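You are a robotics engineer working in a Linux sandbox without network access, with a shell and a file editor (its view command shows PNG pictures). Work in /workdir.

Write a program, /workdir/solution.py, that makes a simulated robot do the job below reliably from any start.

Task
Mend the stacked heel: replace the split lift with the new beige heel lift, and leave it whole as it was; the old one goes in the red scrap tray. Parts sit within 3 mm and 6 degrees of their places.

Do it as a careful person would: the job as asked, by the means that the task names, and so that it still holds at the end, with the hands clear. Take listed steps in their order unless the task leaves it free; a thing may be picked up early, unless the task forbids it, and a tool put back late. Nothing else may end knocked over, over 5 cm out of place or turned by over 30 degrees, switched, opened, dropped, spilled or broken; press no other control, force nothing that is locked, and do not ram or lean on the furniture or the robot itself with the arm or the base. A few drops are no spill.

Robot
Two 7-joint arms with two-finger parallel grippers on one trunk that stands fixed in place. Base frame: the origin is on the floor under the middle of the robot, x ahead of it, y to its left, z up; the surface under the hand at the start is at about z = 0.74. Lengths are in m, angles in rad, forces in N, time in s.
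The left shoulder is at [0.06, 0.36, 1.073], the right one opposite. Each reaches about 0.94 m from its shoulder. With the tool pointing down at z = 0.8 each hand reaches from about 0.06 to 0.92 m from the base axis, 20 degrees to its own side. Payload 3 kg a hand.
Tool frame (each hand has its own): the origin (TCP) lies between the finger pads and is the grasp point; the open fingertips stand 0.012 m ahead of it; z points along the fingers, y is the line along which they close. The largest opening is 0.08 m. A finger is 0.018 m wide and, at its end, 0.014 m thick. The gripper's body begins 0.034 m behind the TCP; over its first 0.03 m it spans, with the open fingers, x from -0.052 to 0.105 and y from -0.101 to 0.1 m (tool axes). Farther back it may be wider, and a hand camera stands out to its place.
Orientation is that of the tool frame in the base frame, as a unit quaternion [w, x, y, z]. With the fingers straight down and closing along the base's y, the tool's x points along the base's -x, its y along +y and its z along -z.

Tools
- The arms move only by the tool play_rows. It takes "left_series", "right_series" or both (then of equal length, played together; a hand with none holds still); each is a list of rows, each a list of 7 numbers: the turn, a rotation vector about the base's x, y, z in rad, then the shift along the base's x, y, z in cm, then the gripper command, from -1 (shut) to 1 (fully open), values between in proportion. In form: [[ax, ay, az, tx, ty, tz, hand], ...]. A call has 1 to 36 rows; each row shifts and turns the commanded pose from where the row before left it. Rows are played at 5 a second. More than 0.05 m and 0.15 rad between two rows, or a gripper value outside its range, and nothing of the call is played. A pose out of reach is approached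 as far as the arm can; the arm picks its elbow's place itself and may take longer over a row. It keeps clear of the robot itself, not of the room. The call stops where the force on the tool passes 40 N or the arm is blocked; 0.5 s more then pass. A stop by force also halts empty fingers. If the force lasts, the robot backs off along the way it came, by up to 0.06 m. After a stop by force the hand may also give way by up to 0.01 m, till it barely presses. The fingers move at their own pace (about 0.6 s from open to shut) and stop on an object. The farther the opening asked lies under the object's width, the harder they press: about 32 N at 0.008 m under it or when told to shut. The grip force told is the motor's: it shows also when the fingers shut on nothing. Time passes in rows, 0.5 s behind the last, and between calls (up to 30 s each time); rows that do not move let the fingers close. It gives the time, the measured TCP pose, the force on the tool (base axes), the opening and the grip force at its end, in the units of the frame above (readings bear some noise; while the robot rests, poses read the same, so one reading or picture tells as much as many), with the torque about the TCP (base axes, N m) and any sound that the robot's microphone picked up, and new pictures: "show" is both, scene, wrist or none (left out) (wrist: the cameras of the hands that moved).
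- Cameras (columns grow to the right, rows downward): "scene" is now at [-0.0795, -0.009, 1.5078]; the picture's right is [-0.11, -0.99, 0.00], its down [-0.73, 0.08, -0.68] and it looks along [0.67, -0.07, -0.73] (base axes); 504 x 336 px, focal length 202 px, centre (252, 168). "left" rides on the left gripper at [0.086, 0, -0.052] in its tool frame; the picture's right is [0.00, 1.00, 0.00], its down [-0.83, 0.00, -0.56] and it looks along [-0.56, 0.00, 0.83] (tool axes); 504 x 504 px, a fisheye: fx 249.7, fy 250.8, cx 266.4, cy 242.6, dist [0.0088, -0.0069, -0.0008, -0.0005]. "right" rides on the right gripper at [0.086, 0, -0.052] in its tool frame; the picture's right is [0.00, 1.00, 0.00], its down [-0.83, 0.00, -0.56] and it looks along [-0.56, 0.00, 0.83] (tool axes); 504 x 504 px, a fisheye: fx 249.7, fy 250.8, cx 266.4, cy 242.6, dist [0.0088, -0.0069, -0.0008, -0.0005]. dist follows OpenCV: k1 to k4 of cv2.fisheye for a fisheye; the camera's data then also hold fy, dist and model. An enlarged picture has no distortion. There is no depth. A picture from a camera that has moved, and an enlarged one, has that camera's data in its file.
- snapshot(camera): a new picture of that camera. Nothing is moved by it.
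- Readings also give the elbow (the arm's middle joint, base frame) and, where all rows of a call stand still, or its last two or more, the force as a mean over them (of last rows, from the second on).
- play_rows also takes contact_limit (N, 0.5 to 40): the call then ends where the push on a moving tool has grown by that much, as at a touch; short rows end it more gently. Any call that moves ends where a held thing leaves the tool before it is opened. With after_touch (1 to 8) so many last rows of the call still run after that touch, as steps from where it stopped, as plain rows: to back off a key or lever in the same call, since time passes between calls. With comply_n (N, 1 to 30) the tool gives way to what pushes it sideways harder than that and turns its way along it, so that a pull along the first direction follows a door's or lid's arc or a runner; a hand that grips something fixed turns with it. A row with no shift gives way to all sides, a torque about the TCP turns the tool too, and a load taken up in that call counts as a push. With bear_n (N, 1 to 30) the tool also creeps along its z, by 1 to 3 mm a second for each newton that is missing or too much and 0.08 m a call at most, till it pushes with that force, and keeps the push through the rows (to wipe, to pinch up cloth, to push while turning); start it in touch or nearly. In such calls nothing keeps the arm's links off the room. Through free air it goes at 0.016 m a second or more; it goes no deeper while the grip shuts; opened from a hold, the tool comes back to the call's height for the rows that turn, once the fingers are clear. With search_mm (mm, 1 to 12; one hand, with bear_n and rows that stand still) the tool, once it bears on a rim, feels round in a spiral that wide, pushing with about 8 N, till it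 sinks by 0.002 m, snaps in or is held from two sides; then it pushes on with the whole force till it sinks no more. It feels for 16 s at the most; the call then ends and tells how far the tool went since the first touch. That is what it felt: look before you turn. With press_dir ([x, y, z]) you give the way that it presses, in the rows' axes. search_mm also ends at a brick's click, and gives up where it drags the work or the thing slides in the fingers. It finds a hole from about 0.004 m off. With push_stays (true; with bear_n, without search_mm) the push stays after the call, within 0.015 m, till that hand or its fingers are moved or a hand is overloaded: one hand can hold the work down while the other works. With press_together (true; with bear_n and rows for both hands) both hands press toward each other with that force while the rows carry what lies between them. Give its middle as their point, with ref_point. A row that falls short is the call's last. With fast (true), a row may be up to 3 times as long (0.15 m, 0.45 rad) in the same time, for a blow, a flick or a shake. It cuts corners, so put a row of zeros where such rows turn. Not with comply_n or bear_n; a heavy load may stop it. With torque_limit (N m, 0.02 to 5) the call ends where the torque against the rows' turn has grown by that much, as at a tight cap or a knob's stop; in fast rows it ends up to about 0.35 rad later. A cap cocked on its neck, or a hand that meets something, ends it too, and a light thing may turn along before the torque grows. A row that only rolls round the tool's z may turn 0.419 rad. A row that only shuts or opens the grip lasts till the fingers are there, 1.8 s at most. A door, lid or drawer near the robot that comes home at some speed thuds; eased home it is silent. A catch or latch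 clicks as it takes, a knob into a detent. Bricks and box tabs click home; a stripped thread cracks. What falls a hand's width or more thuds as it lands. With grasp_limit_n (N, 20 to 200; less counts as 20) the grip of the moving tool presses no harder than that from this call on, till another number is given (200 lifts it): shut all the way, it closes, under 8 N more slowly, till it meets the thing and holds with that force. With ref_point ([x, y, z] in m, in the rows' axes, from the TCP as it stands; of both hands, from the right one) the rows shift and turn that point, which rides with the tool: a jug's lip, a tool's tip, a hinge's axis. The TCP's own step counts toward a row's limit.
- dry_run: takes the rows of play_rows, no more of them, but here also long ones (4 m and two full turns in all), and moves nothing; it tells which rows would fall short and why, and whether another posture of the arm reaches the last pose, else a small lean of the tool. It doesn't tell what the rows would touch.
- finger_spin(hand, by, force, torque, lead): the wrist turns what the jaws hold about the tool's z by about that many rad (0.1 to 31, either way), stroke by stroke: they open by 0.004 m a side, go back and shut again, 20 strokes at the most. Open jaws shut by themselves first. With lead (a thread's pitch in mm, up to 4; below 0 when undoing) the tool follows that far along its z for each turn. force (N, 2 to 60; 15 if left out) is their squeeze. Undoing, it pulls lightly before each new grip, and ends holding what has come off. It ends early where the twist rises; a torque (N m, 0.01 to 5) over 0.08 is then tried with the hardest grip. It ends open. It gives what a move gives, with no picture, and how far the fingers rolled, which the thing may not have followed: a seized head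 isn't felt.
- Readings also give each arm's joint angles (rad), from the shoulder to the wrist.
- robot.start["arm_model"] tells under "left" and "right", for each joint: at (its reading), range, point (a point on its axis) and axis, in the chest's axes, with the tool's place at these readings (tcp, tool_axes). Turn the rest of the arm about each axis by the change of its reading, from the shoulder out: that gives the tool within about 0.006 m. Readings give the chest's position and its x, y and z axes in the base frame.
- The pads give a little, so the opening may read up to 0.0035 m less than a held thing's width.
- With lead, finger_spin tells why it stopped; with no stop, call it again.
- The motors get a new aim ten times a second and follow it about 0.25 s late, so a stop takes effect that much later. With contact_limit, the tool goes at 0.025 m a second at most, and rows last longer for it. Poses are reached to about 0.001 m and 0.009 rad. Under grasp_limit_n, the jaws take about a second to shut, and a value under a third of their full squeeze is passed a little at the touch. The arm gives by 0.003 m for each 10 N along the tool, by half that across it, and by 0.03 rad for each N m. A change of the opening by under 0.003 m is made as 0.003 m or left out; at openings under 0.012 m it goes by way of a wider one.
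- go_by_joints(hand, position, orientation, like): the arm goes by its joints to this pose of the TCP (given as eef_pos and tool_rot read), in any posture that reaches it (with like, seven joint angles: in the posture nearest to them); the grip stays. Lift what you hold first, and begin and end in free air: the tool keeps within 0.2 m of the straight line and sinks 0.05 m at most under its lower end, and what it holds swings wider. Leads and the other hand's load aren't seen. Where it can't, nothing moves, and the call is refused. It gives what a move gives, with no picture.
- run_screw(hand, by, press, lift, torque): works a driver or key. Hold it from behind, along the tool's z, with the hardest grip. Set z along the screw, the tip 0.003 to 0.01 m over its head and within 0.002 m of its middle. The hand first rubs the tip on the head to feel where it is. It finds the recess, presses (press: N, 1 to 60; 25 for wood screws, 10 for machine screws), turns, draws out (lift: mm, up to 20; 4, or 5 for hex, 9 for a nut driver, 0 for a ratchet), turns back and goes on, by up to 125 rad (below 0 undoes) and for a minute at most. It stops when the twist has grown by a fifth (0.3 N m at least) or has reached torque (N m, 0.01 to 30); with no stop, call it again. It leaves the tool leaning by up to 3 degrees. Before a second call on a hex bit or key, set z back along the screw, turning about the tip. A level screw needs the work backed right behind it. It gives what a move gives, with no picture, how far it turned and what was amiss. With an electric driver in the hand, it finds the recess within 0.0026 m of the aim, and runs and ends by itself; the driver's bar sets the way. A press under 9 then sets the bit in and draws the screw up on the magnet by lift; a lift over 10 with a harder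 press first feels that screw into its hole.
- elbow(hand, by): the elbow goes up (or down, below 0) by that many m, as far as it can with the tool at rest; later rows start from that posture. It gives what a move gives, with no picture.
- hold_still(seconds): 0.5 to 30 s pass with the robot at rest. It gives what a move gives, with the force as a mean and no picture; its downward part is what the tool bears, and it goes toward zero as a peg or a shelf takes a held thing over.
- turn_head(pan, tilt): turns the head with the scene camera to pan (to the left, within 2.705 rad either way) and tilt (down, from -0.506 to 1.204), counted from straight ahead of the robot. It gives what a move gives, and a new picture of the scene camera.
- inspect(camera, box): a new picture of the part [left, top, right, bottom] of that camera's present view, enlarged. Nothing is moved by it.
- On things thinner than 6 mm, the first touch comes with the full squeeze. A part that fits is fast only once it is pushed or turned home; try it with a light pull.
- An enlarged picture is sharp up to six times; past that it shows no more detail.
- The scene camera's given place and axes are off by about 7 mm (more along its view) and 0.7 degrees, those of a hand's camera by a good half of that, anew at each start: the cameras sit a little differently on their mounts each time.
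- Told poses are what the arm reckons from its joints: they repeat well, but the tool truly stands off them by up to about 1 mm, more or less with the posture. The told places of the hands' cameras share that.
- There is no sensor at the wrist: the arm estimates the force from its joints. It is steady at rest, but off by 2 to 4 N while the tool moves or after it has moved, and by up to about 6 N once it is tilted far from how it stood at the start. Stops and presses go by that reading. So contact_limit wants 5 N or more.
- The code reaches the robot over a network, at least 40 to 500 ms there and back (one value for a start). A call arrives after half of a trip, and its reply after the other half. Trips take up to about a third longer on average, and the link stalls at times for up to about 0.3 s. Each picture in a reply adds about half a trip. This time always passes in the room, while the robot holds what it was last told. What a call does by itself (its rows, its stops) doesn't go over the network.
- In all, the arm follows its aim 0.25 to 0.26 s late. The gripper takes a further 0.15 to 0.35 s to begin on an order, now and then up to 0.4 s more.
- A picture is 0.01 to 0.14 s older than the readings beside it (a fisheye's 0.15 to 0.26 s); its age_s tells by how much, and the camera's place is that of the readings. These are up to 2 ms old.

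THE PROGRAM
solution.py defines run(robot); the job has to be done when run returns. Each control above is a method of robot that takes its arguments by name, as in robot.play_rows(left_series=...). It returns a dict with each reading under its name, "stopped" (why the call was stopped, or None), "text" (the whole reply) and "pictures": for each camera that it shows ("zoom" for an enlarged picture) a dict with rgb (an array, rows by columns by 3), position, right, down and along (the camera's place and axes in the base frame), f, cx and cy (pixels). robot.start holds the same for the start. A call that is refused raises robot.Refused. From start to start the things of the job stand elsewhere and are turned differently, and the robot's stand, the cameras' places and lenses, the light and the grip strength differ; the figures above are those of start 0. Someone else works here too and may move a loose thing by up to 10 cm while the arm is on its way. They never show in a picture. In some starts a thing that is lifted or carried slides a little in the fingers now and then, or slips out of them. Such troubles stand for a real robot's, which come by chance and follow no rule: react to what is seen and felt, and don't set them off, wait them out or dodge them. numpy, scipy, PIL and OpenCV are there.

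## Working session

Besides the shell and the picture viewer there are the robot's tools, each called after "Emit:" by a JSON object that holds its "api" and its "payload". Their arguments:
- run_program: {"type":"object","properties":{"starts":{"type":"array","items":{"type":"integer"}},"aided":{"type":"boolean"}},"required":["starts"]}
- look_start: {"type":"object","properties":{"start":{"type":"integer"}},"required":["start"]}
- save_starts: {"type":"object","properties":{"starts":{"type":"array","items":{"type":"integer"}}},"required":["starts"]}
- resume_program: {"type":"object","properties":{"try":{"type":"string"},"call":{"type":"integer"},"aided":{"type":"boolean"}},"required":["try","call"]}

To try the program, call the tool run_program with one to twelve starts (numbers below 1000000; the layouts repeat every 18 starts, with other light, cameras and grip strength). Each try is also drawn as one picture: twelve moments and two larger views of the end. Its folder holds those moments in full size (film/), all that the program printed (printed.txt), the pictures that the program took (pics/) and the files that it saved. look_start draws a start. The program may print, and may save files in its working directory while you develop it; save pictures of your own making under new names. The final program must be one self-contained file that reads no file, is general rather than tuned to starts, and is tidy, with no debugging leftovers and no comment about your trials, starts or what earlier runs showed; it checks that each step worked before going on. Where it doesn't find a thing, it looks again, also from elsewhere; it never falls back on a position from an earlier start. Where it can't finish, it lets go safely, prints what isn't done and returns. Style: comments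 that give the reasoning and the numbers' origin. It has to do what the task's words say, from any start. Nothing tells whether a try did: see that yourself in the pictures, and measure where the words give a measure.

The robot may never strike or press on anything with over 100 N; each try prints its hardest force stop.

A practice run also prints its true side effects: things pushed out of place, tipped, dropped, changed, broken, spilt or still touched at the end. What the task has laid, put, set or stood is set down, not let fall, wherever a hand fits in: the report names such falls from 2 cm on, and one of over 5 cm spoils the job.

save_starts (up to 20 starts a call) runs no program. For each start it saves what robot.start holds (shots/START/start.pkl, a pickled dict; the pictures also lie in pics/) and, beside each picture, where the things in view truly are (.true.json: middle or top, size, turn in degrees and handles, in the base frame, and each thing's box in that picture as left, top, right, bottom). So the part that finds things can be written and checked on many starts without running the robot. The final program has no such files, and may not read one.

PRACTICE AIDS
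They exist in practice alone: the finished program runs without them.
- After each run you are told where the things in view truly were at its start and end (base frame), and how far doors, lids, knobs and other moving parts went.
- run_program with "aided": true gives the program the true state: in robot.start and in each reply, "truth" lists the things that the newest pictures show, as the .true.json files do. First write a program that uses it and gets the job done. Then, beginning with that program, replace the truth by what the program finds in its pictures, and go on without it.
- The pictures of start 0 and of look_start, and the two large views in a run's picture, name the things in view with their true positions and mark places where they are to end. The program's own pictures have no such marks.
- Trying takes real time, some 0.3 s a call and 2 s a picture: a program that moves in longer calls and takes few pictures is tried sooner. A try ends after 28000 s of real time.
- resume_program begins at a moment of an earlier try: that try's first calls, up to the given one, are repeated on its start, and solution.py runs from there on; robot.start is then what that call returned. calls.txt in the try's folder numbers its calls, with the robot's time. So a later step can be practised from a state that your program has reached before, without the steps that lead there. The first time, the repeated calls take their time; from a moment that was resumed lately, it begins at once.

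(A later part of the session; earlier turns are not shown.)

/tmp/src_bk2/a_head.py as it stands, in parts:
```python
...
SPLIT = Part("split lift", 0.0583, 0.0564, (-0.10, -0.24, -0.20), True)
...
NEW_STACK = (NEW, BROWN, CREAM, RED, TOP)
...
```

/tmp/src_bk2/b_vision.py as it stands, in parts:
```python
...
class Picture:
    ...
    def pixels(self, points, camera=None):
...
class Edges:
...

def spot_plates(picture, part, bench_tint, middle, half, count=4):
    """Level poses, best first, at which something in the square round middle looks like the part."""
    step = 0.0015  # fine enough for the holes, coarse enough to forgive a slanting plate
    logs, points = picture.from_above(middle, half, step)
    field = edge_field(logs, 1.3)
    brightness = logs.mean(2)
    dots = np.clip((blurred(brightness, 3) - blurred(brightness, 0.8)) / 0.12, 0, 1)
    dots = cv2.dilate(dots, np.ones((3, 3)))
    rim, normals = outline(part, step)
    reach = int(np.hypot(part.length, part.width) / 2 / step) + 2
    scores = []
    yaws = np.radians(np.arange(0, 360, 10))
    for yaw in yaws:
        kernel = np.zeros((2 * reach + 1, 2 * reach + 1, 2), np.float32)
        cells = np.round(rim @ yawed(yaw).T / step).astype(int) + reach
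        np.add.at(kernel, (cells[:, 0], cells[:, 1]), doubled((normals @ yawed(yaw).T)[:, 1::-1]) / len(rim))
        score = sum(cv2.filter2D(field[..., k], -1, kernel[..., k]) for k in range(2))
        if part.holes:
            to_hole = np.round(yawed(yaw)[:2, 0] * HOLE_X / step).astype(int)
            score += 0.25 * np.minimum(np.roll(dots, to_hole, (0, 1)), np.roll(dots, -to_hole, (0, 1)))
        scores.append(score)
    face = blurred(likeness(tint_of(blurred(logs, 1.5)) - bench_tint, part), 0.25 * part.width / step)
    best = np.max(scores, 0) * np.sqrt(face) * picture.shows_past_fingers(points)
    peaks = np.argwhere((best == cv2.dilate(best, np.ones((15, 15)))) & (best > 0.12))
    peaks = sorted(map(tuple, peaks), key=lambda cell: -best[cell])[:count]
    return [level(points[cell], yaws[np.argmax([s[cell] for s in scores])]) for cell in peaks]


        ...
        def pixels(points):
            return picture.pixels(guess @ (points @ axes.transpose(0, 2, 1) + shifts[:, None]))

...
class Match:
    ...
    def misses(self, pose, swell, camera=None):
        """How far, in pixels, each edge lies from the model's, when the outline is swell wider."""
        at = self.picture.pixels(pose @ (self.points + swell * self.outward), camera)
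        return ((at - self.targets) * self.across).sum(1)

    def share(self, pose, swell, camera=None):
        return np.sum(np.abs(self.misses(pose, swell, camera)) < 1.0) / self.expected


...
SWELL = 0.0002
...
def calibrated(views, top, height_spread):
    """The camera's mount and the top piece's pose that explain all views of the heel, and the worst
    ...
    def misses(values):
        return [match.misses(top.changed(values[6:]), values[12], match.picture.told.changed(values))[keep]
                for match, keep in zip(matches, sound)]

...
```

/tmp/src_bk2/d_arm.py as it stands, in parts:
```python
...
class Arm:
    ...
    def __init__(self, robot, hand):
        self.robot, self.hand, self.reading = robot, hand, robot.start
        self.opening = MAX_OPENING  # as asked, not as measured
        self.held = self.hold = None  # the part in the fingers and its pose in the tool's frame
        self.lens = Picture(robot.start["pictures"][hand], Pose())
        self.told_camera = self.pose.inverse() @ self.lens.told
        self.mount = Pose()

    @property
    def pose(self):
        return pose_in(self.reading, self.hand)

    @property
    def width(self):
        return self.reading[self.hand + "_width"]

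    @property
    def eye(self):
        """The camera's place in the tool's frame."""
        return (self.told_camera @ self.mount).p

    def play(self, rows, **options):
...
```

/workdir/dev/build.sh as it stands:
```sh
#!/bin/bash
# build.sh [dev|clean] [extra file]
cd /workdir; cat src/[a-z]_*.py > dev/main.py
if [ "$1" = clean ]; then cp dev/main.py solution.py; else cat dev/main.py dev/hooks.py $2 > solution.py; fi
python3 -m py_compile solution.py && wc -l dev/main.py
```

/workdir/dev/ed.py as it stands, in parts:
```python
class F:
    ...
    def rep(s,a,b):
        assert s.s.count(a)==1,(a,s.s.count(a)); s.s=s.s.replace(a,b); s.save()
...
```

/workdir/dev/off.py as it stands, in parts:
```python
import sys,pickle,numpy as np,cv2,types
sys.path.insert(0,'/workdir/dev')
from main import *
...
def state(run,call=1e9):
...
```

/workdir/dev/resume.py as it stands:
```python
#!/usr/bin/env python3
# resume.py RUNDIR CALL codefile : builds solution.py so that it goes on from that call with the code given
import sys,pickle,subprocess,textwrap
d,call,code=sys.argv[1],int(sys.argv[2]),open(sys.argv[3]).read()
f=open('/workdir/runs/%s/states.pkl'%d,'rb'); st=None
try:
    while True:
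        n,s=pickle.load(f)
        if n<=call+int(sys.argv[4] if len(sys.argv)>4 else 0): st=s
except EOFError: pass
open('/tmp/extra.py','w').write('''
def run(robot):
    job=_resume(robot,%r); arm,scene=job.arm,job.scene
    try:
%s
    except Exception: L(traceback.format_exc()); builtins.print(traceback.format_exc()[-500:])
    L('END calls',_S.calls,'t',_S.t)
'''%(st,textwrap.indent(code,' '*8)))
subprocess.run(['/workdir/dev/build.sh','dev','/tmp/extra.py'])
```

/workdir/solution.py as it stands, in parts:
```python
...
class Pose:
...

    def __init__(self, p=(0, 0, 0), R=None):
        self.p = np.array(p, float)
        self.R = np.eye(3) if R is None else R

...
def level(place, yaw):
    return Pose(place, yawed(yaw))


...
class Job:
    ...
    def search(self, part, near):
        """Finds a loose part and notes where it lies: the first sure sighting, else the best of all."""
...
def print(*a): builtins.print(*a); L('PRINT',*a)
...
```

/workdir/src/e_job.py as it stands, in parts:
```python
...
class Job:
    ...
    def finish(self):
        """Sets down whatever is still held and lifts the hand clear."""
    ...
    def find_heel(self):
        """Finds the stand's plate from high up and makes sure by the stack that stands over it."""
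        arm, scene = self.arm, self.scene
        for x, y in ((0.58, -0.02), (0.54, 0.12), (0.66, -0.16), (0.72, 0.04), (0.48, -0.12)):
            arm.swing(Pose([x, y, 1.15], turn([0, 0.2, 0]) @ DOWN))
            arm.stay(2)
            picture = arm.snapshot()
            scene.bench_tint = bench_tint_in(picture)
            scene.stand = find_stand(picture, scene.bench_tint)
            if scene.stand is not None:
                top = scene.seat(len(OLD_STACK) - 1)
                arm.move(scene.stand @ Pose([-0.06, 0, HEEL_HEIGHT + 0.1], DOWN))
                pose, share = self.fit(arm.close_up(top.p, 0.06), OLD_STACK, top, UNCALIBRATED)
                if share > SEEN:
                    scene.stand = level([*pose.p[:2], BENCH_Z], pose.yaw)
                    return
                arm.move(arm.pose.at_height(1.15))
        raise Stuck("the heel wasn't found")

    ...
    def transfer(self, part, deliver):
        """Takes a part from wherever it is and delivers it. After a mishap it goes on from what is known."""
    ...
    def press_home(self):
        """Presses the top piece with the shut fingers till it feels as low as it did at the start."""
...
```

```bash
cd /workdir && sed -n 230,445p src/b_vision.py
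```

```text
        slope = np.linalg.norm((profile[:, 2:] - profile[:, :-2]) / profile.mean(1, keepdims=True), axis=2)
        before, peak, after = slope[:, :-2], slope[:, 1:-1], slope[:, 2:]
        steps = steps[2:-2]
        merit = np.sqrt(peak) * np.exp(-0.5 * (steps / reach_px) ** 2) * (peak >= before) * (peak > after)
        pick = np.arange(len(at)), merit.argmax(1)
        bend = np.minimum(before[pick] - 2 * peak[pick] + after[pick], -1e-6)
        offset = steps[pick[1]] + 0.25 * (before[pick] - after[pick]) / bend
        found = (merit[pick] > 0) & (peak[pick] > 0.015) & picture.shows(pose @ points)
        self.points, self.across = points[found], across[found]
        self.outward = (edges.normals * ~edges.on_hole[:, None])[keep][found]
        self.targets = (at + offset[:, None] * across)[found]

    def misses(self, pose, swell, camera=None):
        """How far, in pixels, each edge lies from the model's, when the outline is swell wider."""
        at = self.picture.pixels(pose @ (self.points + swell * self.outward), camera)
        return ((at - self.targets) * self.across).sum(1)

    def share(self, pose, swell, camera=None):
        return np.sum(np.abs(self.misses(pose, swell, camera)) < 1.0) / self.expected


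# Neighbouring edge points share their errors, so each counts as if it were off by four pixels.
EDGE_WEIGHT = 0.25
# Blur and shadow move a whole outline in or out by about this much.
SWELL = 0.0002


def soft(misses):
    """Residuals whose squares follow the Cauchy loss, so that foreign edges lose their pull."""
    return EDGE_WEIGHT * np.sign(misses) * np.sqrt(0.5 * np.log1p(misses ** 2 / 0.5))


def fit_plates(picture, plates, bench_tint, guess, spread):
    """The pose that best suits both the picture's edges and the guess, and the share of edges it meets.

    spread holds the standard deviations of the guess: three shifts and three turns, in its own axes.
    """
    spread, scale = np.array(spread), np.array([*spread, SWELL])
    changes = np.random.default_rng(0).normal(size=(2500, 6)) * spread
    first = guess.inverse() @ bred(picture, plates, bench_tint, guess, changes, 0.003 / spread ** 2,
                                   ((1.2, 60, spread / 4), (0.6, 60, spread / 8), (0.3, 60, spread / 20)))
    state = np.array([*first.p, *turn_vector(first.R), 0.0]) / scale
    for reach_px in (5, 3.5, 2.5, 2):
        match = Match(picture, plates, guess.changed(state * scale), reach_px)
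        state = least_squares(lambda x: np.r_[x, soft(match.misses(guess.changed(x * scale), x[6] * SWELL))],
                              state, max_nfev=20).x
    pose = guess.changed(state * scale)
    return pose, np.sum(np.abs(match.misses(pose, state[6] * SWELL)) < 1.0) / match.expected


def calibrated(views, top, height_spread):
    """The camera's mount and the top piece's pose that explain all views of the heel, and the worst
    view's mean miss in pixels.

    views pairs each picture with the pose that the stack seems to have in it. When the hand turns, an
    error of the mount turns with it and the heel doesn't, which tells the two apart. Only the heel's
    height has to be known, to height_spread. The mount's spreads are a little over the told errors.
    """
    scale = np.array([0.006] * 3 + [0.007] * 3 + [0.02, 0.02, height_spread, 0.003, 0.003, 0.2, SWELL])
    matches = [Match(picture, OLD_STACK, pose, 2.0) for picture, pose in views]
    sound = [np.abs(match.misses(pose, 0.0)) < 1.5 for match, (_, pose) in zip(matches, views)]

    def misses(values):
        return [match.misses(top.changed(values[6:]), values[12], match.picture.told.changed(values))[keep]
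                for match, keep in zip(matches, sound)]

    values = scale * least_squares(lambda x: np.r_[x, EDGE_WEIGHT * np.concatenate(misses(x * scale))],
                                   np.zeros(len(scale))).x
    found = top.changed(values[6:])
    return Pose().changed(values), level(found.p, found.yaw), max(np.abs(m).mean() for m in misses(values))


def face_tint(picture, part, pose):
    face = pose @ (0.3 * part.width * grid(np.linspace(-1, 1, 9), np.linspace(-1, 1, 9), [0.0]))
    return np.median(tint_of(sampled(picture.logs, picture.pixels(face))), 0)


def shows_tread(picture, pose):
    """Whether the top piece's visible face is its tread, whose ribs lie 5 mm apart.

    They make the log brightness swing by 0.1 or more at that pitch, a smooth face by 0.02 at most.
    """
    x = np.arange(-0.012, 0.018, 0.0004)
    face = pose @ grid(x, np.linspace(-0.01, 0.01, 21), [0.0]).reshape(len(x), -1, 3)
    profile = sampled(picture.logs, picture.pixels(face)).mean((1, 2))
    profile -= np.polyval(np.polyfit(x, profile, 3), x)
    swing = 2 * abs(np.average(profile * np.exp(2j * np.pi * x / 0.005), weights=np.hanning(len(x))))
    return swing > 0.05


# ---------------------------------------------------------------- the bench and what stands on it

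def ramp(values, low, high):
    return np.clip((values - low) / (high - low), 0, 1).astype(np.float32)


def bench_tint_in(picture):
    """The bench is the yellower half of what lies under the hand. Its hue is read in its darker quarter,
    because bright pictures clip red and green."""
    logs, points = picture.from_above(np.array([*picture.camera.p[:2], BENCH_Z]), 0.24, 0.004)
    tints = tint_of(blurred(logs, 1.0))[picture.shows_past_fingers(points)]
    tints = tints[tints[:, 2] > np.percentile(tints[:, 2], 90) - 0.5]
    tints = tints[tints[:, 1] > np.median(tints[:, 1])]
    shade = tints[tints[:, 2] < np.percentile(tints[:, 2], 25)]
    return np.array([*np.median(shade[:, :2], 0), np.median(tints[:, 2])], np.float32)


def tints_in(picture, bench_tint):
    return tint_of(blurred(picture.logs, 0.7)) - bench_tint


def rectangle(x_from, x_to, half_width):
    """Points round a rectangle on the bench, each with its outward normal."""
    shares = np.linspace(0.1, 0.9, 9)
    rim = [(x_from + (x_to - x_from) * s, side * half_width, 0, 0, side, 0) for s in shares for side in (1, -1)]
    rim += [(x, (2 * s - 1) * half_width, 0, side, 0, 0) for s in shares for x, side in ((x_from, -1), (x_to, 1))]
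    return rim


def find_border(picture, tints, parts_them, border, height, start, reach, turn_reach):
    """The level pose near start that suits a thing's border best, and how well, from 0 to 1.

    parts_them(inner, outer) rates the tints just inside and outside each point of the border. A thing
    of some height hides its own foot on the sides that face away, so there its upper edge is taken.
    """
    points, normals = np.hsplit(np.array(border, float), 2)
    pose = start
    for step in (0.01, 0.002):
        turn_step = 0.7 * step / np.abs(points).max()
        ticks = np.arange(-reach, reach + step / 2, step)
        places = pose.p + grid(ticks, ticks, [0.0])
        yaws = pose.yaw + np.arange(-turn_reach, turn_reach + turn_step / 2, turn_step)
        merits = []
        for yaw in yaws:
            rim, outward = places[:, None] + points @ yawed(yaw).T, normals @ yawed(yaw).T
            rim += height * UP * (((picture.camera.p - rim) * outward).sum(-1, keepdims=True) < 0)
            margin = (0.003 + 0.6 * step) * outward
            inner, outer = (np.moveaxis(sampled(tints, picture.pixels(rim + side * margin)), -1, 0)
                            for side in (-1, 1))
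            merits.append((parts_them(inner, outer) * picture.shows(rim)).mean(1))
        merits = np.array(merits)
        best_yaw, best_place = np.unravel_index(merits.argmax(), merits.shape)
        # The margins leave a plateau of equally good poses; its middle is the answer.
        plateau = ((merits >= 0.95 * merits.max()) & (np.abs(yaws - yaws[best_yaw]) < 0.2)[:, None]
                   & (np.linalg.norm(places - places[best_place], axis=1) < 0.025))
        which_yaw, which_place = np.nonzero(plateau)
        pose = level(places[which_place].mean(0), yaws[which_yaw].mean())
        reach, turn_reach = 1.4 * step, 1.4 * turn_step
    return pose, merits.max()


def find_stand(picture, bench_tint):
    """The foot of the heel's axis, x toward the toe, from the stand's base plate; or None."""
    def steel_on_bench(inner, outer):
        grey = ramp(-inner[1] / bench_tint[1], 0.5, 0.65) * ramp(-inner[0], -0.1, 0.0) * ramp(-inner[2], -0.05, 0.1)
        return grey * ramp(outer[1] - inner[1], 0.02, 0.08) * ramp(outer[2], -0.7, -0.45)

    start = level([picture.camera.p[0] + 0.08, picture.camera.p[1] + 0.05, BENCH_Z], 0.0)
    pose, merit = find_border(picture, tints_in(picture, bench_tint), steel_on_bench,
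                              rectangle(*PLATE_X, PLATE_HALF_WIDTH), PLATE_HEIGHT, start, 0.25, 0.63)
    return pose if merit > 0.3 else None  # the shoe may hide over half of the plate's border


def find_leaflet(picture, bench_tint, stand):
    """The middle of the leaflet's foot, y toward its back, or None. It stands left of the shoe."""
    def paper_on_bench(inner, outer):
        paper = ramp(-inner[1] / bench_tint[1], 0.25, 0.45) * ramp(inner[2], -0.65, -0.45)
        return paper * ramp(outer[1] - inner[1], 0.01, 0.06) * ramp(outer[2], -0.6, -0.3)

    half = LEAFLET_WIDTH / 2
    border = [(x, 0, 0, 0, -1, 0) for x in np.linspace(0.01 - half, half - 0.01, 24)]
    border += [(side * half, s * np.sin(LEAFLET_LEAN), s * np.cos(LEAFLET_LEAN), side, 0, 0)
               for s in np.linspace(0.01, 0.08, 8) for side in (1, -1)]
    pose, merit = find_border(picture, tints_in(picture, bench_tint), paper_on_bench, border, 0.0,
                              stand @ Pose([0, 0.22, 0]), 0.2, 0.56)
    return pose if merit > 0.25 else None


def find_tray(picture, bench_tint, near, reach):
    """The middle of the tray's foot, x along its length, or None. It is the largest red thing around."""
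    def red_on_bench(inner, outer):
        return ramp(inner[0], 0.2, 0.35) * ramp(inner[0] - outer[0], 0.15, 0.3)

    tints, step = tints_in(picture, bench_tint), 0.004
    _, points = picture.from_above(near + 0.5 * TRAY_SIZE[2] * UP, reach, step)
    red = (sampled(tints, picture.pixels(points))[..., 0] > 0.25) & picture.shows(points)
    count, labels, stats, _ = cv2.connectedComponentsWithStats(red.astype(np.uint8))
    areas = stats[1:, cv2.CC_STAT_AREA] * step ** 2
    if count < 2 or areas.max() < 0.35 * TRAY_SIZE[0] * TRAY_SIZE[1]:
        return None
    middle = points[labels == 1 + areas.argmax()].mean(0)
    border = rectangle(-TRAY_SIZE[0] / 2, TRAY_SIZE[0] / 2, TRAY_SIZE[1] / 2)
    pose, merit = find_border(picture, tints, red_on_bench, border, TRAY_SIZE[2],
                              level([*middle[:2], near[2]], 0.0), 0.05, 0.5 * np.pi)
    return pose if merit > 0.5 else None


def bare_places(picture, bench_tint, middle, within):
    """Places round middle with nothing but bench within some distance, so also that far from its edges."""
    step = 0.005
    _, points = picture.from_above(middle, 0.4, step)
    redder, yellower, brighter = np.moveaxis(sampled(tints_in(picture, bench_tint), picture.pixels(points)), -1, 0)
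    bench = (redder < 0.2) & (yellower > -0.75 * bench_tint[1]) & (brighter > -0.55)
    bare = cv2.medianBlur((bench & picture.shows_past_fingers(points)).astype(np.uint8), 3)
    room = step * cv2.distanceTransform(np.pad(bare, 1), cv2.DIST_L2, 5)[1:-1, 1:-1]
    return points[::3, ::3][room[::3, ::3] > within]


def lies_among(place, places):
    if len(places) < 3:
        return False
    return cv2.pointPolygonTest(cv2.convexHull(places[:, :2].astype(np.float32)), place[:2].tolist(), False) >= 0
```

```bash
cd /workdir && sed -n 138,142p runs/040_start35/calls.txt | cut -c1-150; cat > /tmp/code.py <<'EOF'
job.transfer(SPLIT,job.scrap)
for part in NEW_STACK: job.transfer(part, job.thread)
job.press_home()
job.finish()
EOF
python3 dev/resume.py 040_start35 140 /tmp/code.py
```

```text
138 261.6 s play_rows
139 263.8 s play_rows
140 265.7 s play_rows
141 267.3 s play_rows
142 270.9 s play_rows
1590 dev/main.py
```

Emit:
{"api": "resume_program", "payload": {"try": "040_start35", "call": 140, "aided": true}}

```text
start 35: the program ran to its end; ended at 507 s after 129 calls; force stops 0; side effects: none; picture: runs/041_start35/film.png
truly, at the start (base frame, m): heel lift middle [0.474, 0.087, 0.744], turned 168.0 degrees; heel lift middle [0.57, 0.02, 0.852], turned 0.0 degrees; heel lift middle [0.57, 0.02, 0.86], turned 0.0 degrees; heel lift middle [0.57, 0.02, 0.868], turned 0.0 degrees; rubber top piece middle [0.57, 0.02, 0.876], turned 0.0 degrees; split lift middle [0.57, 0.02, 0.844], turned 0.0 degrees; red scrap tray top [0.79, -0.13, 0.744], turned 0.0 degrees; heel leaflet middle [0.639, 0.298, 0.873], turned 4.0 degrees; scrap tray middle [0.79, -0.13, 0.755], turned 0.0 degrees
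truly, at the end (base frame, m): heel lift middle [0.57, 0.02, 0.844], turned 1.0 degrees; heel lift middle [0.57, 0.02, 0.852], turned 0.0 degrees; heel lift middle [0.57, 0.02, 0.86], turned 0.0 degrees; heel lift middle [0.57, 0.021, 0.868], turned 0.0 degrees; rubber top piece middle [0.57, 0.02, 0.876], turned 0.0 degrees; split lift middle [0.765, -0.127, 0.748], turned 78.0 degrees; red scrap tray top [0.79, -0.13, 0.744], turned 0.0 degrees; heel leaflet middle [0.639, 0.298, 0.873], turned 4.0 degrees; scrap tray middle [0.79, -0.13, 0.755], turned 0.0 degrees
The new beige lift isn't where it was.
```

```bash
cd /workdir && dev/build.sh dev
```

```text
1590 dev/main.py
```

Emit:
{"api": "run_program", "payload": {"starts": [42,43,44,45,46,47,48,49,50,51,52,53], "aided": true}}

```text
start 42: the program ran to its end; ended at 427 s after 227 calls; force stops 0; side effects: none; picture: runs/042_start42/film.png
truly, at the start (base frame, m): heel lift middle [0.379, 0.026, 0.744], turned -40.0 degrees; heel lift middle [0.62, 0.07, 0.852], turned 0.0 degrees; heel lift middle [0.62, 0.07, 0.86], turned 0.0 degrees; heel lift middle [0.62, 0.07, 0.868], turned 0.0 degrees; rubber top piece middle [0.62, 0.07, 0.876], turned 0.0 degrees; split lift middle [0.62, 0.07, 0.844], turned 0.0 degrees; red scrap tray top [0.84, -0.08, 0.744], turned 0.0 degrees; heel leaflet middle [0.577, 0.229, 0.873], turned 0.0 degrees
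truly, at the end (base frame, m): heel lift middle [0.62, 0.07, 0.844], turned 0.0 degrees; heel lift middle [0.621, 0.07, 0.852], turned 0.0 degrees; heel lift middle [0.621, 0.07, 0.86], turned 0.0 degrees; heel lift middle [0.62, 0.071, 0.868], turned 0.0 degrees; rubber top piece middle [0.62, 0.07, 0.876], turned 0.0 degrees; split lift middle [0.847, -0.079, 0.748], turned 76.0 degrees; red scrap tray top [0.836, -0.078, 0.744], turned 0.0 degrees; heel leaflet middle [0.577, 0.229, 0.873], turned 0.0 degrees; scrap tray middle [0.836, -0.078, 0.755], turned 0.0 degrees
The new beige lift slipped out of the fingers.
The heel is mended and the split lift lies in the scrap tray.

start 43: the program ran to its end; ended at 389 s after 216 calls; force stops 0; side effects: none; picture: runs/042_start43/film.png
truly, at the start (base frame, m): heel lift middle [0.456, 0.087, 0.744], turned 131.0 degrees; heel lift middle [0.57, 0.02, 0.852], turned 0.0 degrees; heel lift middle [0.57, 0.02, 0.86], turned 0.0 degrees; heel lift middle [0.57, 0.02, 0.868], turned 0.0 degrees; rubber top piece middle [0.57, 0.02, 0.876], turned 0.0 degrees; split lift middle [0.57, 0.02, 0.844], turned 0.0 degrees; red scrap tray top [0.79, -0.13, 0.744], turned 0.0 degrees; heel leaflet middle [0.635, 0.31, 0.873], turned -4.0 degrees; scrap tray middle [0.79, -0.13, 0.755], turned 0.0 degrees
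truly, at the end (base frame, m): heel lift middle [0.571, 0.021, 0.844], turned 0.0 degrees; heel lift middle [0.571, 0.02, 0.852], turned 0.0 degrees; heel lift middle [0.57, 0.02, 0.86], turned 0.0 degrees; heel lift middle [0.57, 0.021, 0.868], turned 0.0 degrees; rubber top piece middle [0.57, 0.02, 0.876], turned 0.0 degrees; split lift middle [0.789, -0.13, 0.748], turned 77.0 degrees; red scrap tray top [0.79, -0.13, 0.744], turned 0.0 degrees; heel leaflet middle [0.635, 0.31, 0.873], turned -4.0 degrees; scrap tray middle [0.79, -0.13, 0.755], turned 0.0 degrees
The new beige lift isn't where it was.
The heel is mended and the split lift lies in the scrap tray.

start 44: the program ran to its end; ended at 426 s after 238 calls; force stops 0; side effects: none; picture: runs/042_start44/film.png
truly, at the start (base frame, m): heel lift middle [0.457, 0.044, 0.744], turned -139.0 degrees; heel lift middle [0.57, 0.02, 0.852], turned 0.0 degrees; heel lift middle [0.57, 0.02, 0.86], turned 0.0 degrees; heel lift middle [0.57, 0.02, 0.868], turned 0.0 degrees; rubber top piece middle [0.57, 0.02, 0.876], turned 0.0 degrees; split lift middle [0.57, 0.02, 0.844], turned 0.0 degrees; red scrap tray top [0.79, -0.13, 0.744], turned 0.0 degrees; heel leaflet middle [0.665, 0.231, 0.873], turned -7.0 degrees; scrap tray middle [0.79, -0.13, 0.755], turned 0.0 degrees
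truly, at the end (base frame, m): heel lift middle [0.57, 0.02, 0.844], turned 0.0 degrees; heel lift middle [0.57, 0.02, 0.852], turned 0.0 degrees; heel lift middle [0.571, 0.021, 0.86], turned 0.0 degrees; heel lift middle [0.57, 0.02, 0.868], turned 0.0 degrees; rubber top piece middle [0.57, 0.02, 0.876], turned 0.0 degrees; split lift middle [0.79, -0.126, 0.748], turned 78.0 degrees; red scrap tray top [0.79, -0.13, 0.744], turned 0.0 degrees; heel leaflet middle [0.665, 0.231, 0.873], turned -7.0 degrees; scrap tray middle [0.79, -0.13, 0.755], turned 0.0 degrees
The brown lift slipped out of the fingers.
The brown lift slipped out of the fingers.
The heel is mended and the split lift lies in the scrap tray.

start 45: the program ran to its end; ended at 432 s after 210 calls; force stops 0; side effects: none; picture: runs/042_start45/film.png
truly, at the start (base frame, m): heel lift middle [0.345, -0.019, 0.744], turned -116.0 degrees; heel lift middle [0.57, 0.02, 0.852], turned 0.0 degrees; heel lift middle [0.57, 0.02, 0.86], turned 0.0 degrees; heel lift middle [0.57, 0.02, 0.868], turned 0.0 degrees; rubber top piece middle [0.57, 0.02, 0.876], turned 0.0 degrees; split lift middle [0.57, 0.02, 0.844], turned 0.0 degrees; red scrap tray top [0.79, -0.13, 0.744], turned 0.0 degrees; heel leaflet middle [0.578, 0.176, 0.873], turned 0.0 degrees
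truly, at the end (base frame, m): heel lift middle [0.571, 0.02, 0.844], turned 0.0 degrees; heel lift middle [0.57, 0.02, 0.852], turned 0.0 degrees; heel lift middle [0.57, 0.021, 0.86], turned 0.0 degrees; heel lift middle [0.57, 0.021, 0.868], turned 0.0 degrees; rubber top piece middle [0.57, 0.02, 0.876], turned 0.0 degrees; split lift middle [0.789, -0.131, 0.748], turned 78.0 degrees; red scrap tray top [0.79, -0.13, 0.744], turned 0.0 degrees; heel leaflet middle [0.578, 0.176, 0.873], turned 0.0 degrees; scrap tray middle [0.79, -0.13, 0.755], turned 0.0 degrees
The heel is mended and the split lift lies in the scrap tray.

start 46: the program ran to its end; ended at 434 s after 236 calls; force stops 0; side effects: none; picture: runs/042_start46/film.png
truly, at the start (base frame, m): heel lift middle [0.336, 0.11, 0.744], turned 173.0 degrees; heel lift middle [0.57, 0.07, 0.852], turned 0.0 degrees; heel lift middle [0.57, 0.07, 0.86], turned 0.0 degrees; heel lift middle [0.57, 0.07, 0.868], turned 0.0 degrees; rubber top piece middle [0.57, 0.07, 0.876], turned 0.0 degrees; split lift middle [0.57, 0.07, 0.844], turned 0.0 degrees; red scrap tray top [0.79, -0.08, 0.744], turned 0.0 degrees; heel leaflet middle [0.678, 0.33, 0.873], turned -14.0 degrees; scrap tray middle [0.79, -0.08, 0.755], turned 0.0 degrees
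truly, at the end (base frame, m): heel lift middle [0.57, 0.071, 0.844], turned 0.0 degrees; heel lift middle [0.571, 0.07, 0.852], turned 0.0 degrees; heel lift middle [0.57, 0.071, 0.86], turned 0.0 degrees; heel lift middle [0.57, 0.071, 0.868], turned 1.0 degrees; rubber top piece middle [0.57, 0.07, 0.876], turned 1.0 degrees; split lift middle [0.788, -0.08, 0.748], turned 78.0 degrees; red scrap tray top [0.79, -0.08, 0.744], turned 0.0 degrees; heel leaflet middle [0.678, 0.33, 0.873], turned -14.0 degrees; scrap tray middle [0.79, -0.08, 0.755], turned 0.0 degrees
The red lift slipped out of the fingers.
The new beige lift slipped out of the fingers.
The heel is mended and the split lift lies in the scrap tray.

start 47: the program ran to its end; ended at 454 s after 228 calls; force stops 0; side effects: none; picture: runs/042_start47/film.png
truly, at the start (base frame, m): heel lift middle [0.519, 0.158, 0.744], turned -84.0 degrees; heel lift middle [0.62, 0.07, 0.852], turned 0.0 degrees; heel lift middle [0.62, 0.07, 0.86], turned 0.0 degrees; heel lift middle [0.62, 0.07, 0.868], turned 0.0 degrees; rubber top piece middle [0.62, 0.07, 0.876], turned 0.0 degrees; split lift middle [0.62, 0.07, 0.844], turned 0.0 degrees; red scrap tray top [0.84, -0.08, 0.744], turned 0.0 degrees; heel leaflet middle [0.686, 0.343, 0.873], turned 3.0 degrees
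truly, at the end (base frame, m): heel lift middle [0.62, 0.07, 0.844], turned 0.0 degrees; heel lift middle [0.621, 0.07, 0.852], turned 0.0 degrees; heel lift middle [0.621, 0.07, 0.86], turned 0.0 degrees; heel lift middle [0.621, 0.071, 0.868], turned 0.0 degrees; rubber top piece middle [0.62, 0.07, 0.876], turned 0.0 degrees; split lift middle [0.846, -0.078, 0.748], turned 76.0 degrees; red scrap tray top [0.837, -0.079, 0.744], turned 0.0 degrees; heel leaflet middle [0.686, 0.343, 0.873], turned 3.0 degrees; scrap tray middle [0.837, -0.079, 0.755], turned 0.0 degrees
The heel is mended and the split lift lies in the scrap tray.

start 48: the program ran to its end; ended at 452 s after 224 calls; force stops 0; side effects: none; picture: runs/042_start48/film.png
truly, at the start (base frame, m): heel lift middle [0.436, -0.006, 0.744], turned 41.0 degrees; heel lift middle [0.57, 0.02, 0.852], turned 0.0 degrees; heel lift middle [0.57, 0.02, 0.86], turned 0.0 degrees; heel lift middle [0.57, 0.02, 0.868], turned 0.0 degrees; rubber top piece middle [0.57, 0.02, 0.876], turned 0.0 degrees; split lift middle [0.57, 0.02, 0.844], turned 0.0 degrees; red scrap tray top [0.79, -0.13, 0.744], turned 0.0 degrees; heel leaflet middle [0.492, 0.279, 0.873], turned 8.0 degrees; scrap tray middle [0.79, -0.13, 0.755], turned 0.0 degrees
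truly, at the end (base frame, m): heel lift middle [0.571, 0.02, 0.844], turned 0.0 degrees; heel lift middle [0.57, 0.02, 0.852], turned 0.0 degrees; heel lift middle [0.57, 0.021, 0.86], turned 1.0 degrees; heel lift middle [0.571, 0.021, 0.868], turned 0.0 degrees; rubber top piece middle [0.57, 0.02, 0.876], turned 1.0 degrees; split lift middle [0.791, -0.127, 0.748], turned 77.0 degrees; red scrap tray top [0.79, -0.13, 0.744], turned 0.0 degrees; heel leaflet middle [0.492, 0.279, 0.873], turned 8.0 degrees; scrap tray middle [0.79, -0.13, 0.755], turned 0.0 degrees
The red lift slipped out of the fingers.
The heel is mended and the split lift lies in the scrap tray.

start 49: the program ran to its end; ended at 414 s after 213 calls; force stops 0; side effects: none; picture: runs/042_start49/film.png
truly, at the start (base frame, m): heel lift middle [0.469, -0.103, 0.744], turned -24.0 degrees; heel lift middle [0.62, 0.02, 0.852], turned 0.0 degrees; heel lift middle [0.62, 0.02, 0.86], turned 0.0 degrees; heel lift middle [0.62, 0.02, 0.868], turned 0.0 degrees; rubber top piece middle [0.62, 0.02, 0.876], turned 0.0 degrees; split lift middle [0.62, 0.02, 0.844], turned 0.0 degrees; red scrap tray top [0.84, -0.13, 0.744], turned 0.0 degrees; heel leaflet middle [0.578, 0.265, 0.873], turned -16.0 degrees
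truly, at the end (base frame, m): heel lift middle [0.62, 0.02, 0.844], turned -1.0 degrees; heel lift middle [0.62, 0.02, 0.852], turned 0.0 degrees; heel lift middle [0.62, 0.02, 0.86], turned 0.0 degrees; heel lift middle [0.621, 0.021, 0.868], turned 0.0 degrees; rubber top piece middle [0.62, 0.02, 0.876], turned 0.0 degrees; split lift middle [0.841, -0.129, 0.748], turned 76.0 degrees; red scrap tray top [0.836, -0.129, 0.744], turned 0.0 degrees; heel leaflet middle [0.578, 0.265, 0.873], turned -16.0 degrees; scrap tray middle [0.836, -0.129, 0.755], turned 0.0 degrees
The heel is mended and the split lift lies in the scrap tray.

start 50: the program ran to its end; ended at 410 s after 210 calls; force stops 0; side effects: none; picture: runs/042_start50/film.png
truly, at the start (base frame, m): heel lift middle [0.373, 0.123, 0.744], turned 61.0 degrees; heel lift middle [0.57, 0.12, 0.852], turned 0.0 degrees; heel lift middle [0.57, 0.12, 0.86], turned 0.0 degrees; heel lift middle [0.57, 0.12, 0.868], turned 0.0 degrees; rubber top piece middle [0.57, 0.12, 0.876], turned 0.0 degrees; split lift middle [0.57, 0.12, 0.844], turned 0.0 degrees; red scrap tray top [0.79, -0.03, 0.744], turned 0.0 degrees; heel leaflet middle [0.653, 0.372, 0.873], turned -17.0 degrees
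truly, at the end (base frame, m): heel lift middle [0.569, 0.12, 0.844], turned 0.0 degrees; heel lift middle [0.57, 0.121, 0.852], turned 0.0 degrees; heel lift middle [0.571, 0.12, 0.86], turned 0.0 degrees; heel lift middle [0.57, 0.12, 0.868], turned 0.0 degrees; rubber top piece middle [0.57, 0.12, 0.876], turned 0.0 degrees; split lift middle [0.792, -0.028, 0.748], turned 78.0 degrees; red scrap tray top [0.79, -0.03, 0.744], turned 0.0 degrees; heel leaflet middle [0.653, 0.372, 0.873], turned -17.0 degrees; scrap tray middle [0.79, -0.03, 0.755], turned 0.0 degrees
The heel is mended and the split lift lies in the scrap tray.

start 51: the program ran to its end; ended at 447 s after 238 calls; force stops 0; side effects: none; picture: runs/042_start51/film.png
truly, at the start (base frame, m): heel lift middle [0.63, -0.032, 0.744], turned -137.0 degrees; heel lift middle [0.62, 0.07, 0.852], turned 0.0 degrees; heel lift middle [0.62, 0.07, 0.86], turned 0.0 degrees; heel lift middle [0.62, 0.07, 0.868], turned 0.0 degrees; rubber top piece middle [0.62, 0.07, 0.876], turned 0.0 degrees; split lift middle [0.62, 0.07, 0.844], turned 0.0 degrees; red scrap tray top [0.84, -0.08, 0.744], turned 0.0 degrees; heel leaflet middle [0.685, 0.359, 0.873], turned 8.0 degrees; scrap tray middle [0.84, -0.08, 0.755], turned 0.0 degrees
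truly, at the end (base frame, m): heel lift middle [0.62, 0.071, 0.844], turned 0.0 degrees; heel lift middle [0.62, 0.071, 0.852], turned 1.0 degrees; heel lift middle [0.62, 0.07, 0.86], turned 0.0 degrees; heel lift middle [0.62, 0.071, 0.868], turned 0.0 degrees; rubber top piece middle [0.62, 0.07, 0.876], turned 1.0 degrees; split lift middle [0.844, -0.076, 0.748], turned 78.0 degrees; red scrap tray top [0.834, -0.078, 0.744], turned 0.0 degrees; heel leaflet middle [0.685, 0.359, 0.873], turned 8.0 degrees; scrap tray middle [0.834, -0.078, 0.755], turned 0.0 degrees
The heel is mended and the split lift lies in the scrap tray.

start 52: the program ran to its end; ended at 414 s after 209 calls; force stops 0; side effects: none; picture: runs/042_start52/film.png
truly, at the start (base frame, m): heel lift middle [0.426, 0.005, 0.744], turned -154.0 degrees; heel lift middle [0.57, 0.02, 0.852], turned 0.0 degrees; heel lift middle [0.57, 0.02, 0.86], turned 0.0 degrees; heel lift middle [0.57, 0.02, 0.868], turned 0.0 degrees; rubber top piece middle [0.57, 0.02, 0.876], turned 0.0 degrees; split lift middle [0.57, 0.02, 0.844], turned 0.0 degrees; red scrap tray top [0.79, -0.13, 0.744], turned 0.0 degrees; heel leaflet middle [0.694, 0.268, 0.873], turned -11.0 degrees; scrap tray middle [0.79, -0.13, 0.755], turned 0.0 degrees
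truly, at the end (base frame, m): heel lift middle [0.57, 0.021, 0.844], turned 0.0 degrees; heel lift middle [0.571, 0.02, 0.852], turned 1.0 degrees; heel lift middle [0.571, 0.02, 0.86], turned 0.0 degrees; heel lift middle [0.57, 0.021, 0.868], turned 0.0 degrees; rubber top piece middle [0.57, 0.02, 0.876], turned 0.0 degrees; split lift middle [0.791, -0.128, 0.748], turned 77.0 degrees; red scrap tray top [0.79, -0.13, 0.744], turned 0.0 degrees; heel leaflet middle [0.694, 0.268, 0.873], turned -11.0 degrees; scrap tray middle [0.79, -0.13, 0.755], turned 0.0 degrees
The heel is mended and the split lift lies in the scrap tray.

start 53: the program ran to its end; ended at 434 s after 225 calls; force stops 1, the hardest at 40 N; side effects: none; picture: runs/042_start53/film.png
truly, at the start (base frame, m): heel lift middle [0.474, 0.087, 0.744], turned 168.0 degrees; heel lift middle [0.57, 0.02, 0.852], turned 0.0 degrees; heel lift middle [0.57, 0.02, 0.86], turned 0.0 degrees; heel lift middle [0.57, 0.02, 0.868], turned 0.0 degrees; rubber top piece middle [0.57, 0.02, 0.876], turned 0.0 degrees; split lift middle [0.57, 0.02, 0.844], turned 0.0 degrees; red scrap tray top [0.79, -0.13, 0.744], turned 0.0 degrees; heel leaflet middle [0.639, 0.298, 0.873], turned 4.0 degrees
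truly, at the end (base frame, m): heel lift middle [0.57, 0.021, 0.844], turned 0.0 degrees; heel lift middle [0.57, 0.021, 0.852], turned 0.0 degrees; heel lift middle [0.57, 0.02, 0.86], turned 0.0 degrees; heel lift middle [0.57, 0.02, 0.868], turned 0.0 degrees; rubber top piece middle [0.57, 0.02, 0.876], turned 0.0 degrees; split lift middle [0.79, -0.129, 0.748], turned 77.0 degrees; red scrap tray top [0.79, -0.13, 0.744], turned 0.0 degrees; heel leaflet middle [0.639, 0.298, 0.873], turned 4.0 degrees; scrap tray middle [0.79, -0.13, 0.755], turned 0.0 degrees
The heel is mended and the split lift lies in the scrap tray.
```

```bash
cd /workdir && python3 dev/summ.py 042
```

```text
042_start42 ['END calls 227 t 427.0'] OK UNCA0.61 FLAT0.82 ON_P0.63 SEAT0.77 IN_H0.74
     231:new beige lift slipped
042_start43 ['END calls 216 t 388.5'] OK UNCA0.63 FLAT0.26 ON_P0.62 PROP0.28 IN_H0.76 SEAT0.74
     219:new beige lift isn't where it was. | 220:grasp=F | 221:search
042_start44 ['END calls 238 t 425.9'] OK UNCA0.59 FLAT0.84 ON_P0.59 IN_H0.71 SEAT0.78
     150:brown lift slipped | 153:search | 293:brown lift slipped | 296:search | 394:SPIRAL | 394:STOP sank
042_start45 ['END calls 210 t 431.5'] OK UNCA0.58 FLAT0.80 ON_P0.58 IN_H0.66 SEAT0.68
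     262:SPIRAL | 262:STOP sank
042_start46 ['END calls 236 t 433.5'] OK UNCA0.63 FLAT0.83 ON_P0.63 IN_H0.65 SEAT0.77
     102:red lift slipped | 105:search | 260:new beige lift slipped | 263:search
042_start47 ['END calls 228 t 453.4'] OK UNCA0.65 FLAT0.88 ON_P0.62 IN_H0.76 SEAT0.81
042_start48 ['END calls 224 t 452.1'] OK UNCA0.58 FLAT0.82 ON_P0.66 IN_H0.65 SEAT0.76
     321:red lift slipped | 324:search | 358:SPIRAL | 358:STOP sank | 391:SPIRAL | 391:STOP sank
042_start49 ['END calls 213 t 413.6'] OK UNCA0.63 FLAT0.85 ON_P0.64 IN_H0.48 SEAT0.79 SLID0.73
     233:SPIRAL
042_start50 ['END calls 210 t 410.3'] OK UNCA0.61 FLAT0.87 ON_P0.66 IN_H0.66 SEAT0.76
042_start51 ['END calls 238 t 447.3'] OK UNCA0.58 FLAT0.45 PROP0.34 ON_P0.55 IN_H0.65 SEAT0.78
042_start52 ['END calls 209 t 413.4'] OK UNCA0.56 FLAT0.80 ON_P0.66 IN_H0.68 SEAT0.66
042_start53 ['END calls 225 t 434.2'] OK UNCA0.57 FLAT0.82 ON_P0.63 IN_H0.63 SEAT0.78
     390:SPIRAL | 390:STOP sank
```

```bash
cd /workdir && grep -n "STOP" runs/042_start53/log.txt | grep -v "force on the tool changed" | cut -c1-330; grep -n "40" runs/042_start53/calls.txt | grep -v "^[0-9]*:[0-9]* [0-9.]* s [a-z_]*$" | head
```

```text
103:    #58 t103.8 r 20 {'contact_limit': 6} T(0.3671 0.0846 0.7537 y-0 t0) w0.0453 F [-0.4, 0.6, -0.2] J [0.8, 0.6, 0.1, 2.2, -0.2, 0.4, 1.1] STOP stopped in row 15 (right hand): the force on the tool passed its limit at 40 N (the readings are from after th  
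390:    #207 t404.0 r 2 {'bear_n': 8, 'search_mm': 4} T(0.5709 0.0193 0.8866 y-0 t1) w0.0431 F [0.2, 1.1, 0.8] J  STOP stopped in row 2 (right hand): it sank and bears again, or is held from two sides; the commanded pose is now t  1.0]] head pan, tilt: [-0.154, 0.862] stops so far: 1, the hardest at 40 N stopped in row 2 (right 
```

```bash
cd /workdir && grep -H "passed its limit" runs/0{2[5-9],3[0-9],4[0-9]}_*/log.txt | sed 's/J \[[^]]*\]//; s/STOP stopped in//; s/(right hand): the force on the tool passed its limit//; s/(the readings.*//' | cut -c1-200 | tail -30; sed -n 98,108p runs/042_start53/log.txt | cut -c1-200
```

```text
runs/030_start19/log.txt:      #114 t229.9 r 1  T(0.5542 -0.0794 0.8707 y-3 t19) w0.0039 F [0.2, 2.1, 0.1] J   row 1  at 57 N 
runs/030_start19/log.txt:      #141 t275.8 r 1  T(0.5524 -0.0798 0.8698 y0 t9) w0.0207 F [-0.4, 2.5, 7.9] J   row 1  at 40 N 
runs/030_start23/log.txt:      #497 t1174.8 r 1  T(0.5288 -0.0293 0.7754 y177 t42) w0.0000 F [-0.3, 0.1, 2.1] J   row 1  at 40 N 
runs/032_start16/log.txt:#70 t354.0 r 7 {'bear_n': 6, 'press_dir': [0, 0, -1]} T(0.5768 -0.1685 0.7636 y-135 t31) w0.0000 F [2.6, 1.2, 0.9] J   row 4  at 40 N 
runs/033_start29/log.txt:      #72 t138.6 r 19 {'contact_limit': 6} T(0.4149 0.0305 0.7541 y0 t0) w0.0489 F [0.4, -0.1, -0.1]   row 13  at 40 N 
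runs/042_start53/log.txt:    #58 t103.8 r 20 {'contact_limit': 6} T(0.3671 0.0846 0.7537 y-0 t0) w0.0453 F [-0.4, 0.6, -0.2]   row 15  at 40 N 
  >park red lift
    >parking_place
    <parking_place T(0.3661 0.0842 0.7538 y-0 t0)
    #56 t98.4 r 14  T(0.3657 0.0842 0.7981 y-0 t0) w0.0453 F [-0.3, 0.0, -0.7] J [0.8, 0.5, 0.2, 2.2, -0.2, 0.4, 1.1]   
    #57 t100.2 r 6  T(0.3659 0.0841 0.7675 y-0 t0) w0.0453 F [0.5, 0.6, 0.3] J    
    #58 t103.8 r 20 {'contact_limit': 6} T(0.3671 0.0846 0.7537 y-0 t0) w0.0453 F [-0.4, 0.6, -0.2] J [0.8, 0.6, 0.1, 2.2, -0.2, 0.4, 1.1] STOP stopped in row 15 (right hand): the force on the tool pa
    #59 t105.3 r 1  T(0.3671 0.0846 0.7537 y-0 t0) w0.0524 F [-0.7, 0.3, 0.3] J    
    #60 t107.3 r 7  T(0.3666 0.0843 0.7984 y-0 t0) w0.0524 F [-1.2, 0.4, 0.5] J    
    >measure red lift P(0.3671 0.0846 0.7473 y-0.1 t0.0)
      FIT010 red lift 1 ['FLAT'] P(0.3680 0.0846 0.7474 y-0.4 t0.0) q0.93 err [ 1.  -0.4 -0.6] yaw -0.4 true tilt 0 tint [ 0.3  -0.26 -0.78]
    <measure (P(0.3680 0.0846 0.7474 y-0.4 t0.0), 0.9315)
```

```bash
cd /workdir && for d in runs/033_* runs/040_* runs/042_*; do echo -n "$(basename $d) slips=$(grep -c 'slipped' $d/log.txt) "; grep -o "FIT[0-9]* [a-z ]* 1 .*true tilt [0-9.]*" $d/log.txt | awk '{t=$NF; if (t>20) print $2,$3,t}' | sort | uniq | tr '\n' ';'; echo; done | grep -v "slips=0 $"
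```

```text
033_start28 slips=2 
040_start31 slips=3 
040_start35 slips=3 
040_start37 slips=1 
040_start40 slips=1 
042_start42 slips=1 
042_start44 slips=2 
042_start46 slips=2 
042_start48 slips=1 
```

```bash
cd /workdir && dev/build.sh clean && awk 'length>120{print FILENAME": "FNR": "length}' solution.py; python3 -m pyflakes solution.py 2>&1 | head; python3 - <<'EOF'
import ast,re,collections
src=open('/workdir/solution.py').read(); t=ast.parse(src)
names=collections.Counter()
for n in ast.walk(t):
    if isinstance(n,ast.Name) and isinstance(n.ctx,ast.Load): names[n.id]+=1
    if isinstance(n,ast.Attribute) and isinstance(n.ctx,ast.Load): names[n.attr]+=1
defs=set()
for n in ast.walk(t):
    if isinstance(n,(ast.FunctionDef,ast.ClassDef)): defs.add(n.name)
    if isinstance(n,ast.Name) and isinstance(n.ctx,ast.Store): defs.add(n.id)
    if isinstance(n,ast.Attribute) and isinstance(n.ctx,ast.Store): defs.add(n.attr)
    if isinstance(n,ast.alias): defs.add(n.asname or n.name)
print('unused:',sorted(d for d in defs if not names[d] and not d.startswith('__')))
# unused locals / args per function
for f in ast.walk(t):
    if isinstance(f,ast.FunctionDef):
        loads={n.id for n in ast.walk(f) if isinstance(n,ast.Name) and isinstance(n.ctx,ast.Load)}
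        st={n.id for n in ast.walk(f) if isinstance(n,ast.Name) and isinstance(n.ctx,ast.Store)}|{a.arg for a in f.args.args}
        u=st-loads-{'_','self'}
        if u: print(f.name,u)
print([ (i+1,l.strip()[:80]) for i,l in enumerate(src.split('\n')) if re.search(r'truth|open\(|debug|TODO|trial|start \d|earlier run|pickle',l)])
EOF
grep -n "calibrated(" solution.py; grep -n "\.eye\b\|def share\|\.share(" solution.py
```

```text
1590 dev/main.py
python3.13: No module named pyflakes
unused: ['_']
[]
412:def calibrated(views, top, height_spread):
1045:        _, top, _ = calibrated(views, top, 0.003)
1048:        arm.mount, top, _ = calibrated(views, scene.seat(len(OLD_STACK) - 1), 0.0002)
98:        self.R = np.eye(3) if R is None else R
379:    def share(self, pose, swell, camera=None):
```

```bash
cd /workdir && python3 - <<'EOF'
import ast,collections
src=open('/workdir/solution.py').read(); t=ast.parse(src)
attrs=collections.Counter(n.attr for n in ast.walk(t) if isinstance(n,ast.Attribute) and isinstance(n.ctx,ast.Load))
names=collections.Counter(n.id for n in ast.walk(t) if isinstance(n,ast.Name) and isinstance(n.ctx,ast.Load))
for c in t.body:
    if isinstance(c,ast.ClassDef):
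        for f in c.body:
            if isinstance(f,ast.FunctionDef) and not f.name.startswith('__') and attrs[f.name]<=1: print(c.name,f.name,attrs[f.name],end='; ')
        for n in ast.walk(c):
            if isinstance(n,ast.Attribute) and isinstance(n.ctx,ast.Store) and not attrs[n.attr]: print('ATTR',c.name,n.attr)
    if isinstance(c,ast.FunctionDef) and names[c.name]==0: print('FUNC',c.name)
print()
# default args never overridden
for f in ast.walk(t):
    if isinstance(f,ast.FunctionDef) and f.args.defaults:
        nd=len(f.args.defaults); args=[a.arg for a in f.args.args if a.arg!='self']
        for a in args[len(args)-nd:]:
            i=args.index(a); used=False
            for c in ast.walk(t):
                if isinstance(c,ast.Call) and (getattr(c.func,'attr',None)==f.name or getattr(c.func,'id',None)==f.name or f.name=='__init__'):
                    if len(c.args)>i or any(k.arg==a for k in c.keywords): used=True
            if not used: print('default never overridden',f.name,a)
EOF
```

```text
Match share 0; Scene landed 1; Scene hides 1; Arm eye 1; Job run 1; Job finish 1; Job way 1; Job clear_the_view 1; Job find_heel 1; Job calibrate 1; Job survey 1; Job sightings 1; Job recover 1; Job take_off 1; Job plan_grasp 1; Job pick_up 1; Job grasp 1; Job plan_drag 1; Job drag 1; Job parking_place 1; Job tray_place 1; Job scrap 1; Job look_in_hand 1; Job thread 1; Job turn_over 1; Job press_home 1; FUNC run

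default never overridden spot_plates count
default never overridden share camera
```

```bash
cd /workdir && cat > /tmp/e.py <<'EOF'
import sys; sys.path.insert(0,'/workdir/dev')
from ed import F
f=F('d_arm.py')
f.rep('''    @property
    def eye(self):
        """The camera's place in the tool's frame."""
        return (self.told_camera @ self.mount).p

''','')
f=F('b_vision.py')
f.rep('''    def share(self, pose, swell, camera=None):
        return np.sum(np.abs(self.misses(pose, swell, camera)) < 1.0) / self.expected
''','''    def share(self, pose, swell):
        """The share of the model's edges in view that are met within a pixel."""
        return np.sum(np.abs(self.misses(pose, swell)) < 1.0) / self.expected
''')
f.rep('''    return pose, np.sum(np.abs(match.misses(pose, state[6] * SWELL)) < 1.0) / match.expected''','''    return pose, match.share(pose, state[6] * SWELL)''')
f.rep('''    """The camera's mount and the top piece's pose that explain all views of the heel, and the worst
    view's mean miss in pixels.
''','''    """The camera's mount and the top piece's pose that explain all views of the heel.
''')
f.rep('''level(found.p, found.yaw), max(np.abs(m).mean() for m in misses(values))''','''level(found.p, found.yaw)''')
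f.rep('''def spot_plates(picture, part, bench_tint, middle, half, count=4):
    """Level poses, best first, at which something in the square round middle looks like the part."""''','''def spot_plates(picture, part, bench_tint, middle, half):
    """Up to four level poses, best first, at which something in the square round middle looks like the part."""''')
f.rep('''[:count]''','''[:4]''')
f=F('e_job.py')
f.rep('''_, top, _ = calibrated(views, top, 0.003)''','''_, top = calibrated(views, top, 0.003)''')
f.rep('''arm.mount, top, _ = calibrated''','''arm.mount, top = calibrated''')
f.rep('''        """Finds the stand's plate from high up and makes sure by the stack that stands over it."""
''','''        """Finds the stand's plate from high up and makes sure by the stack that stands over it.

        Each view covers half a metre; together they span the bench that the right arm can work on.
        """
''')
EOF
python3 /tmp/e.py && dev/build.sh clean && awk 'length>120{print FILENAME": "FNR": "length}' solution.py; grep -n "\.eye\b" dev/hooks.py dev/off.py dev/drops.py
```

```text
1588 dev/main.py
```

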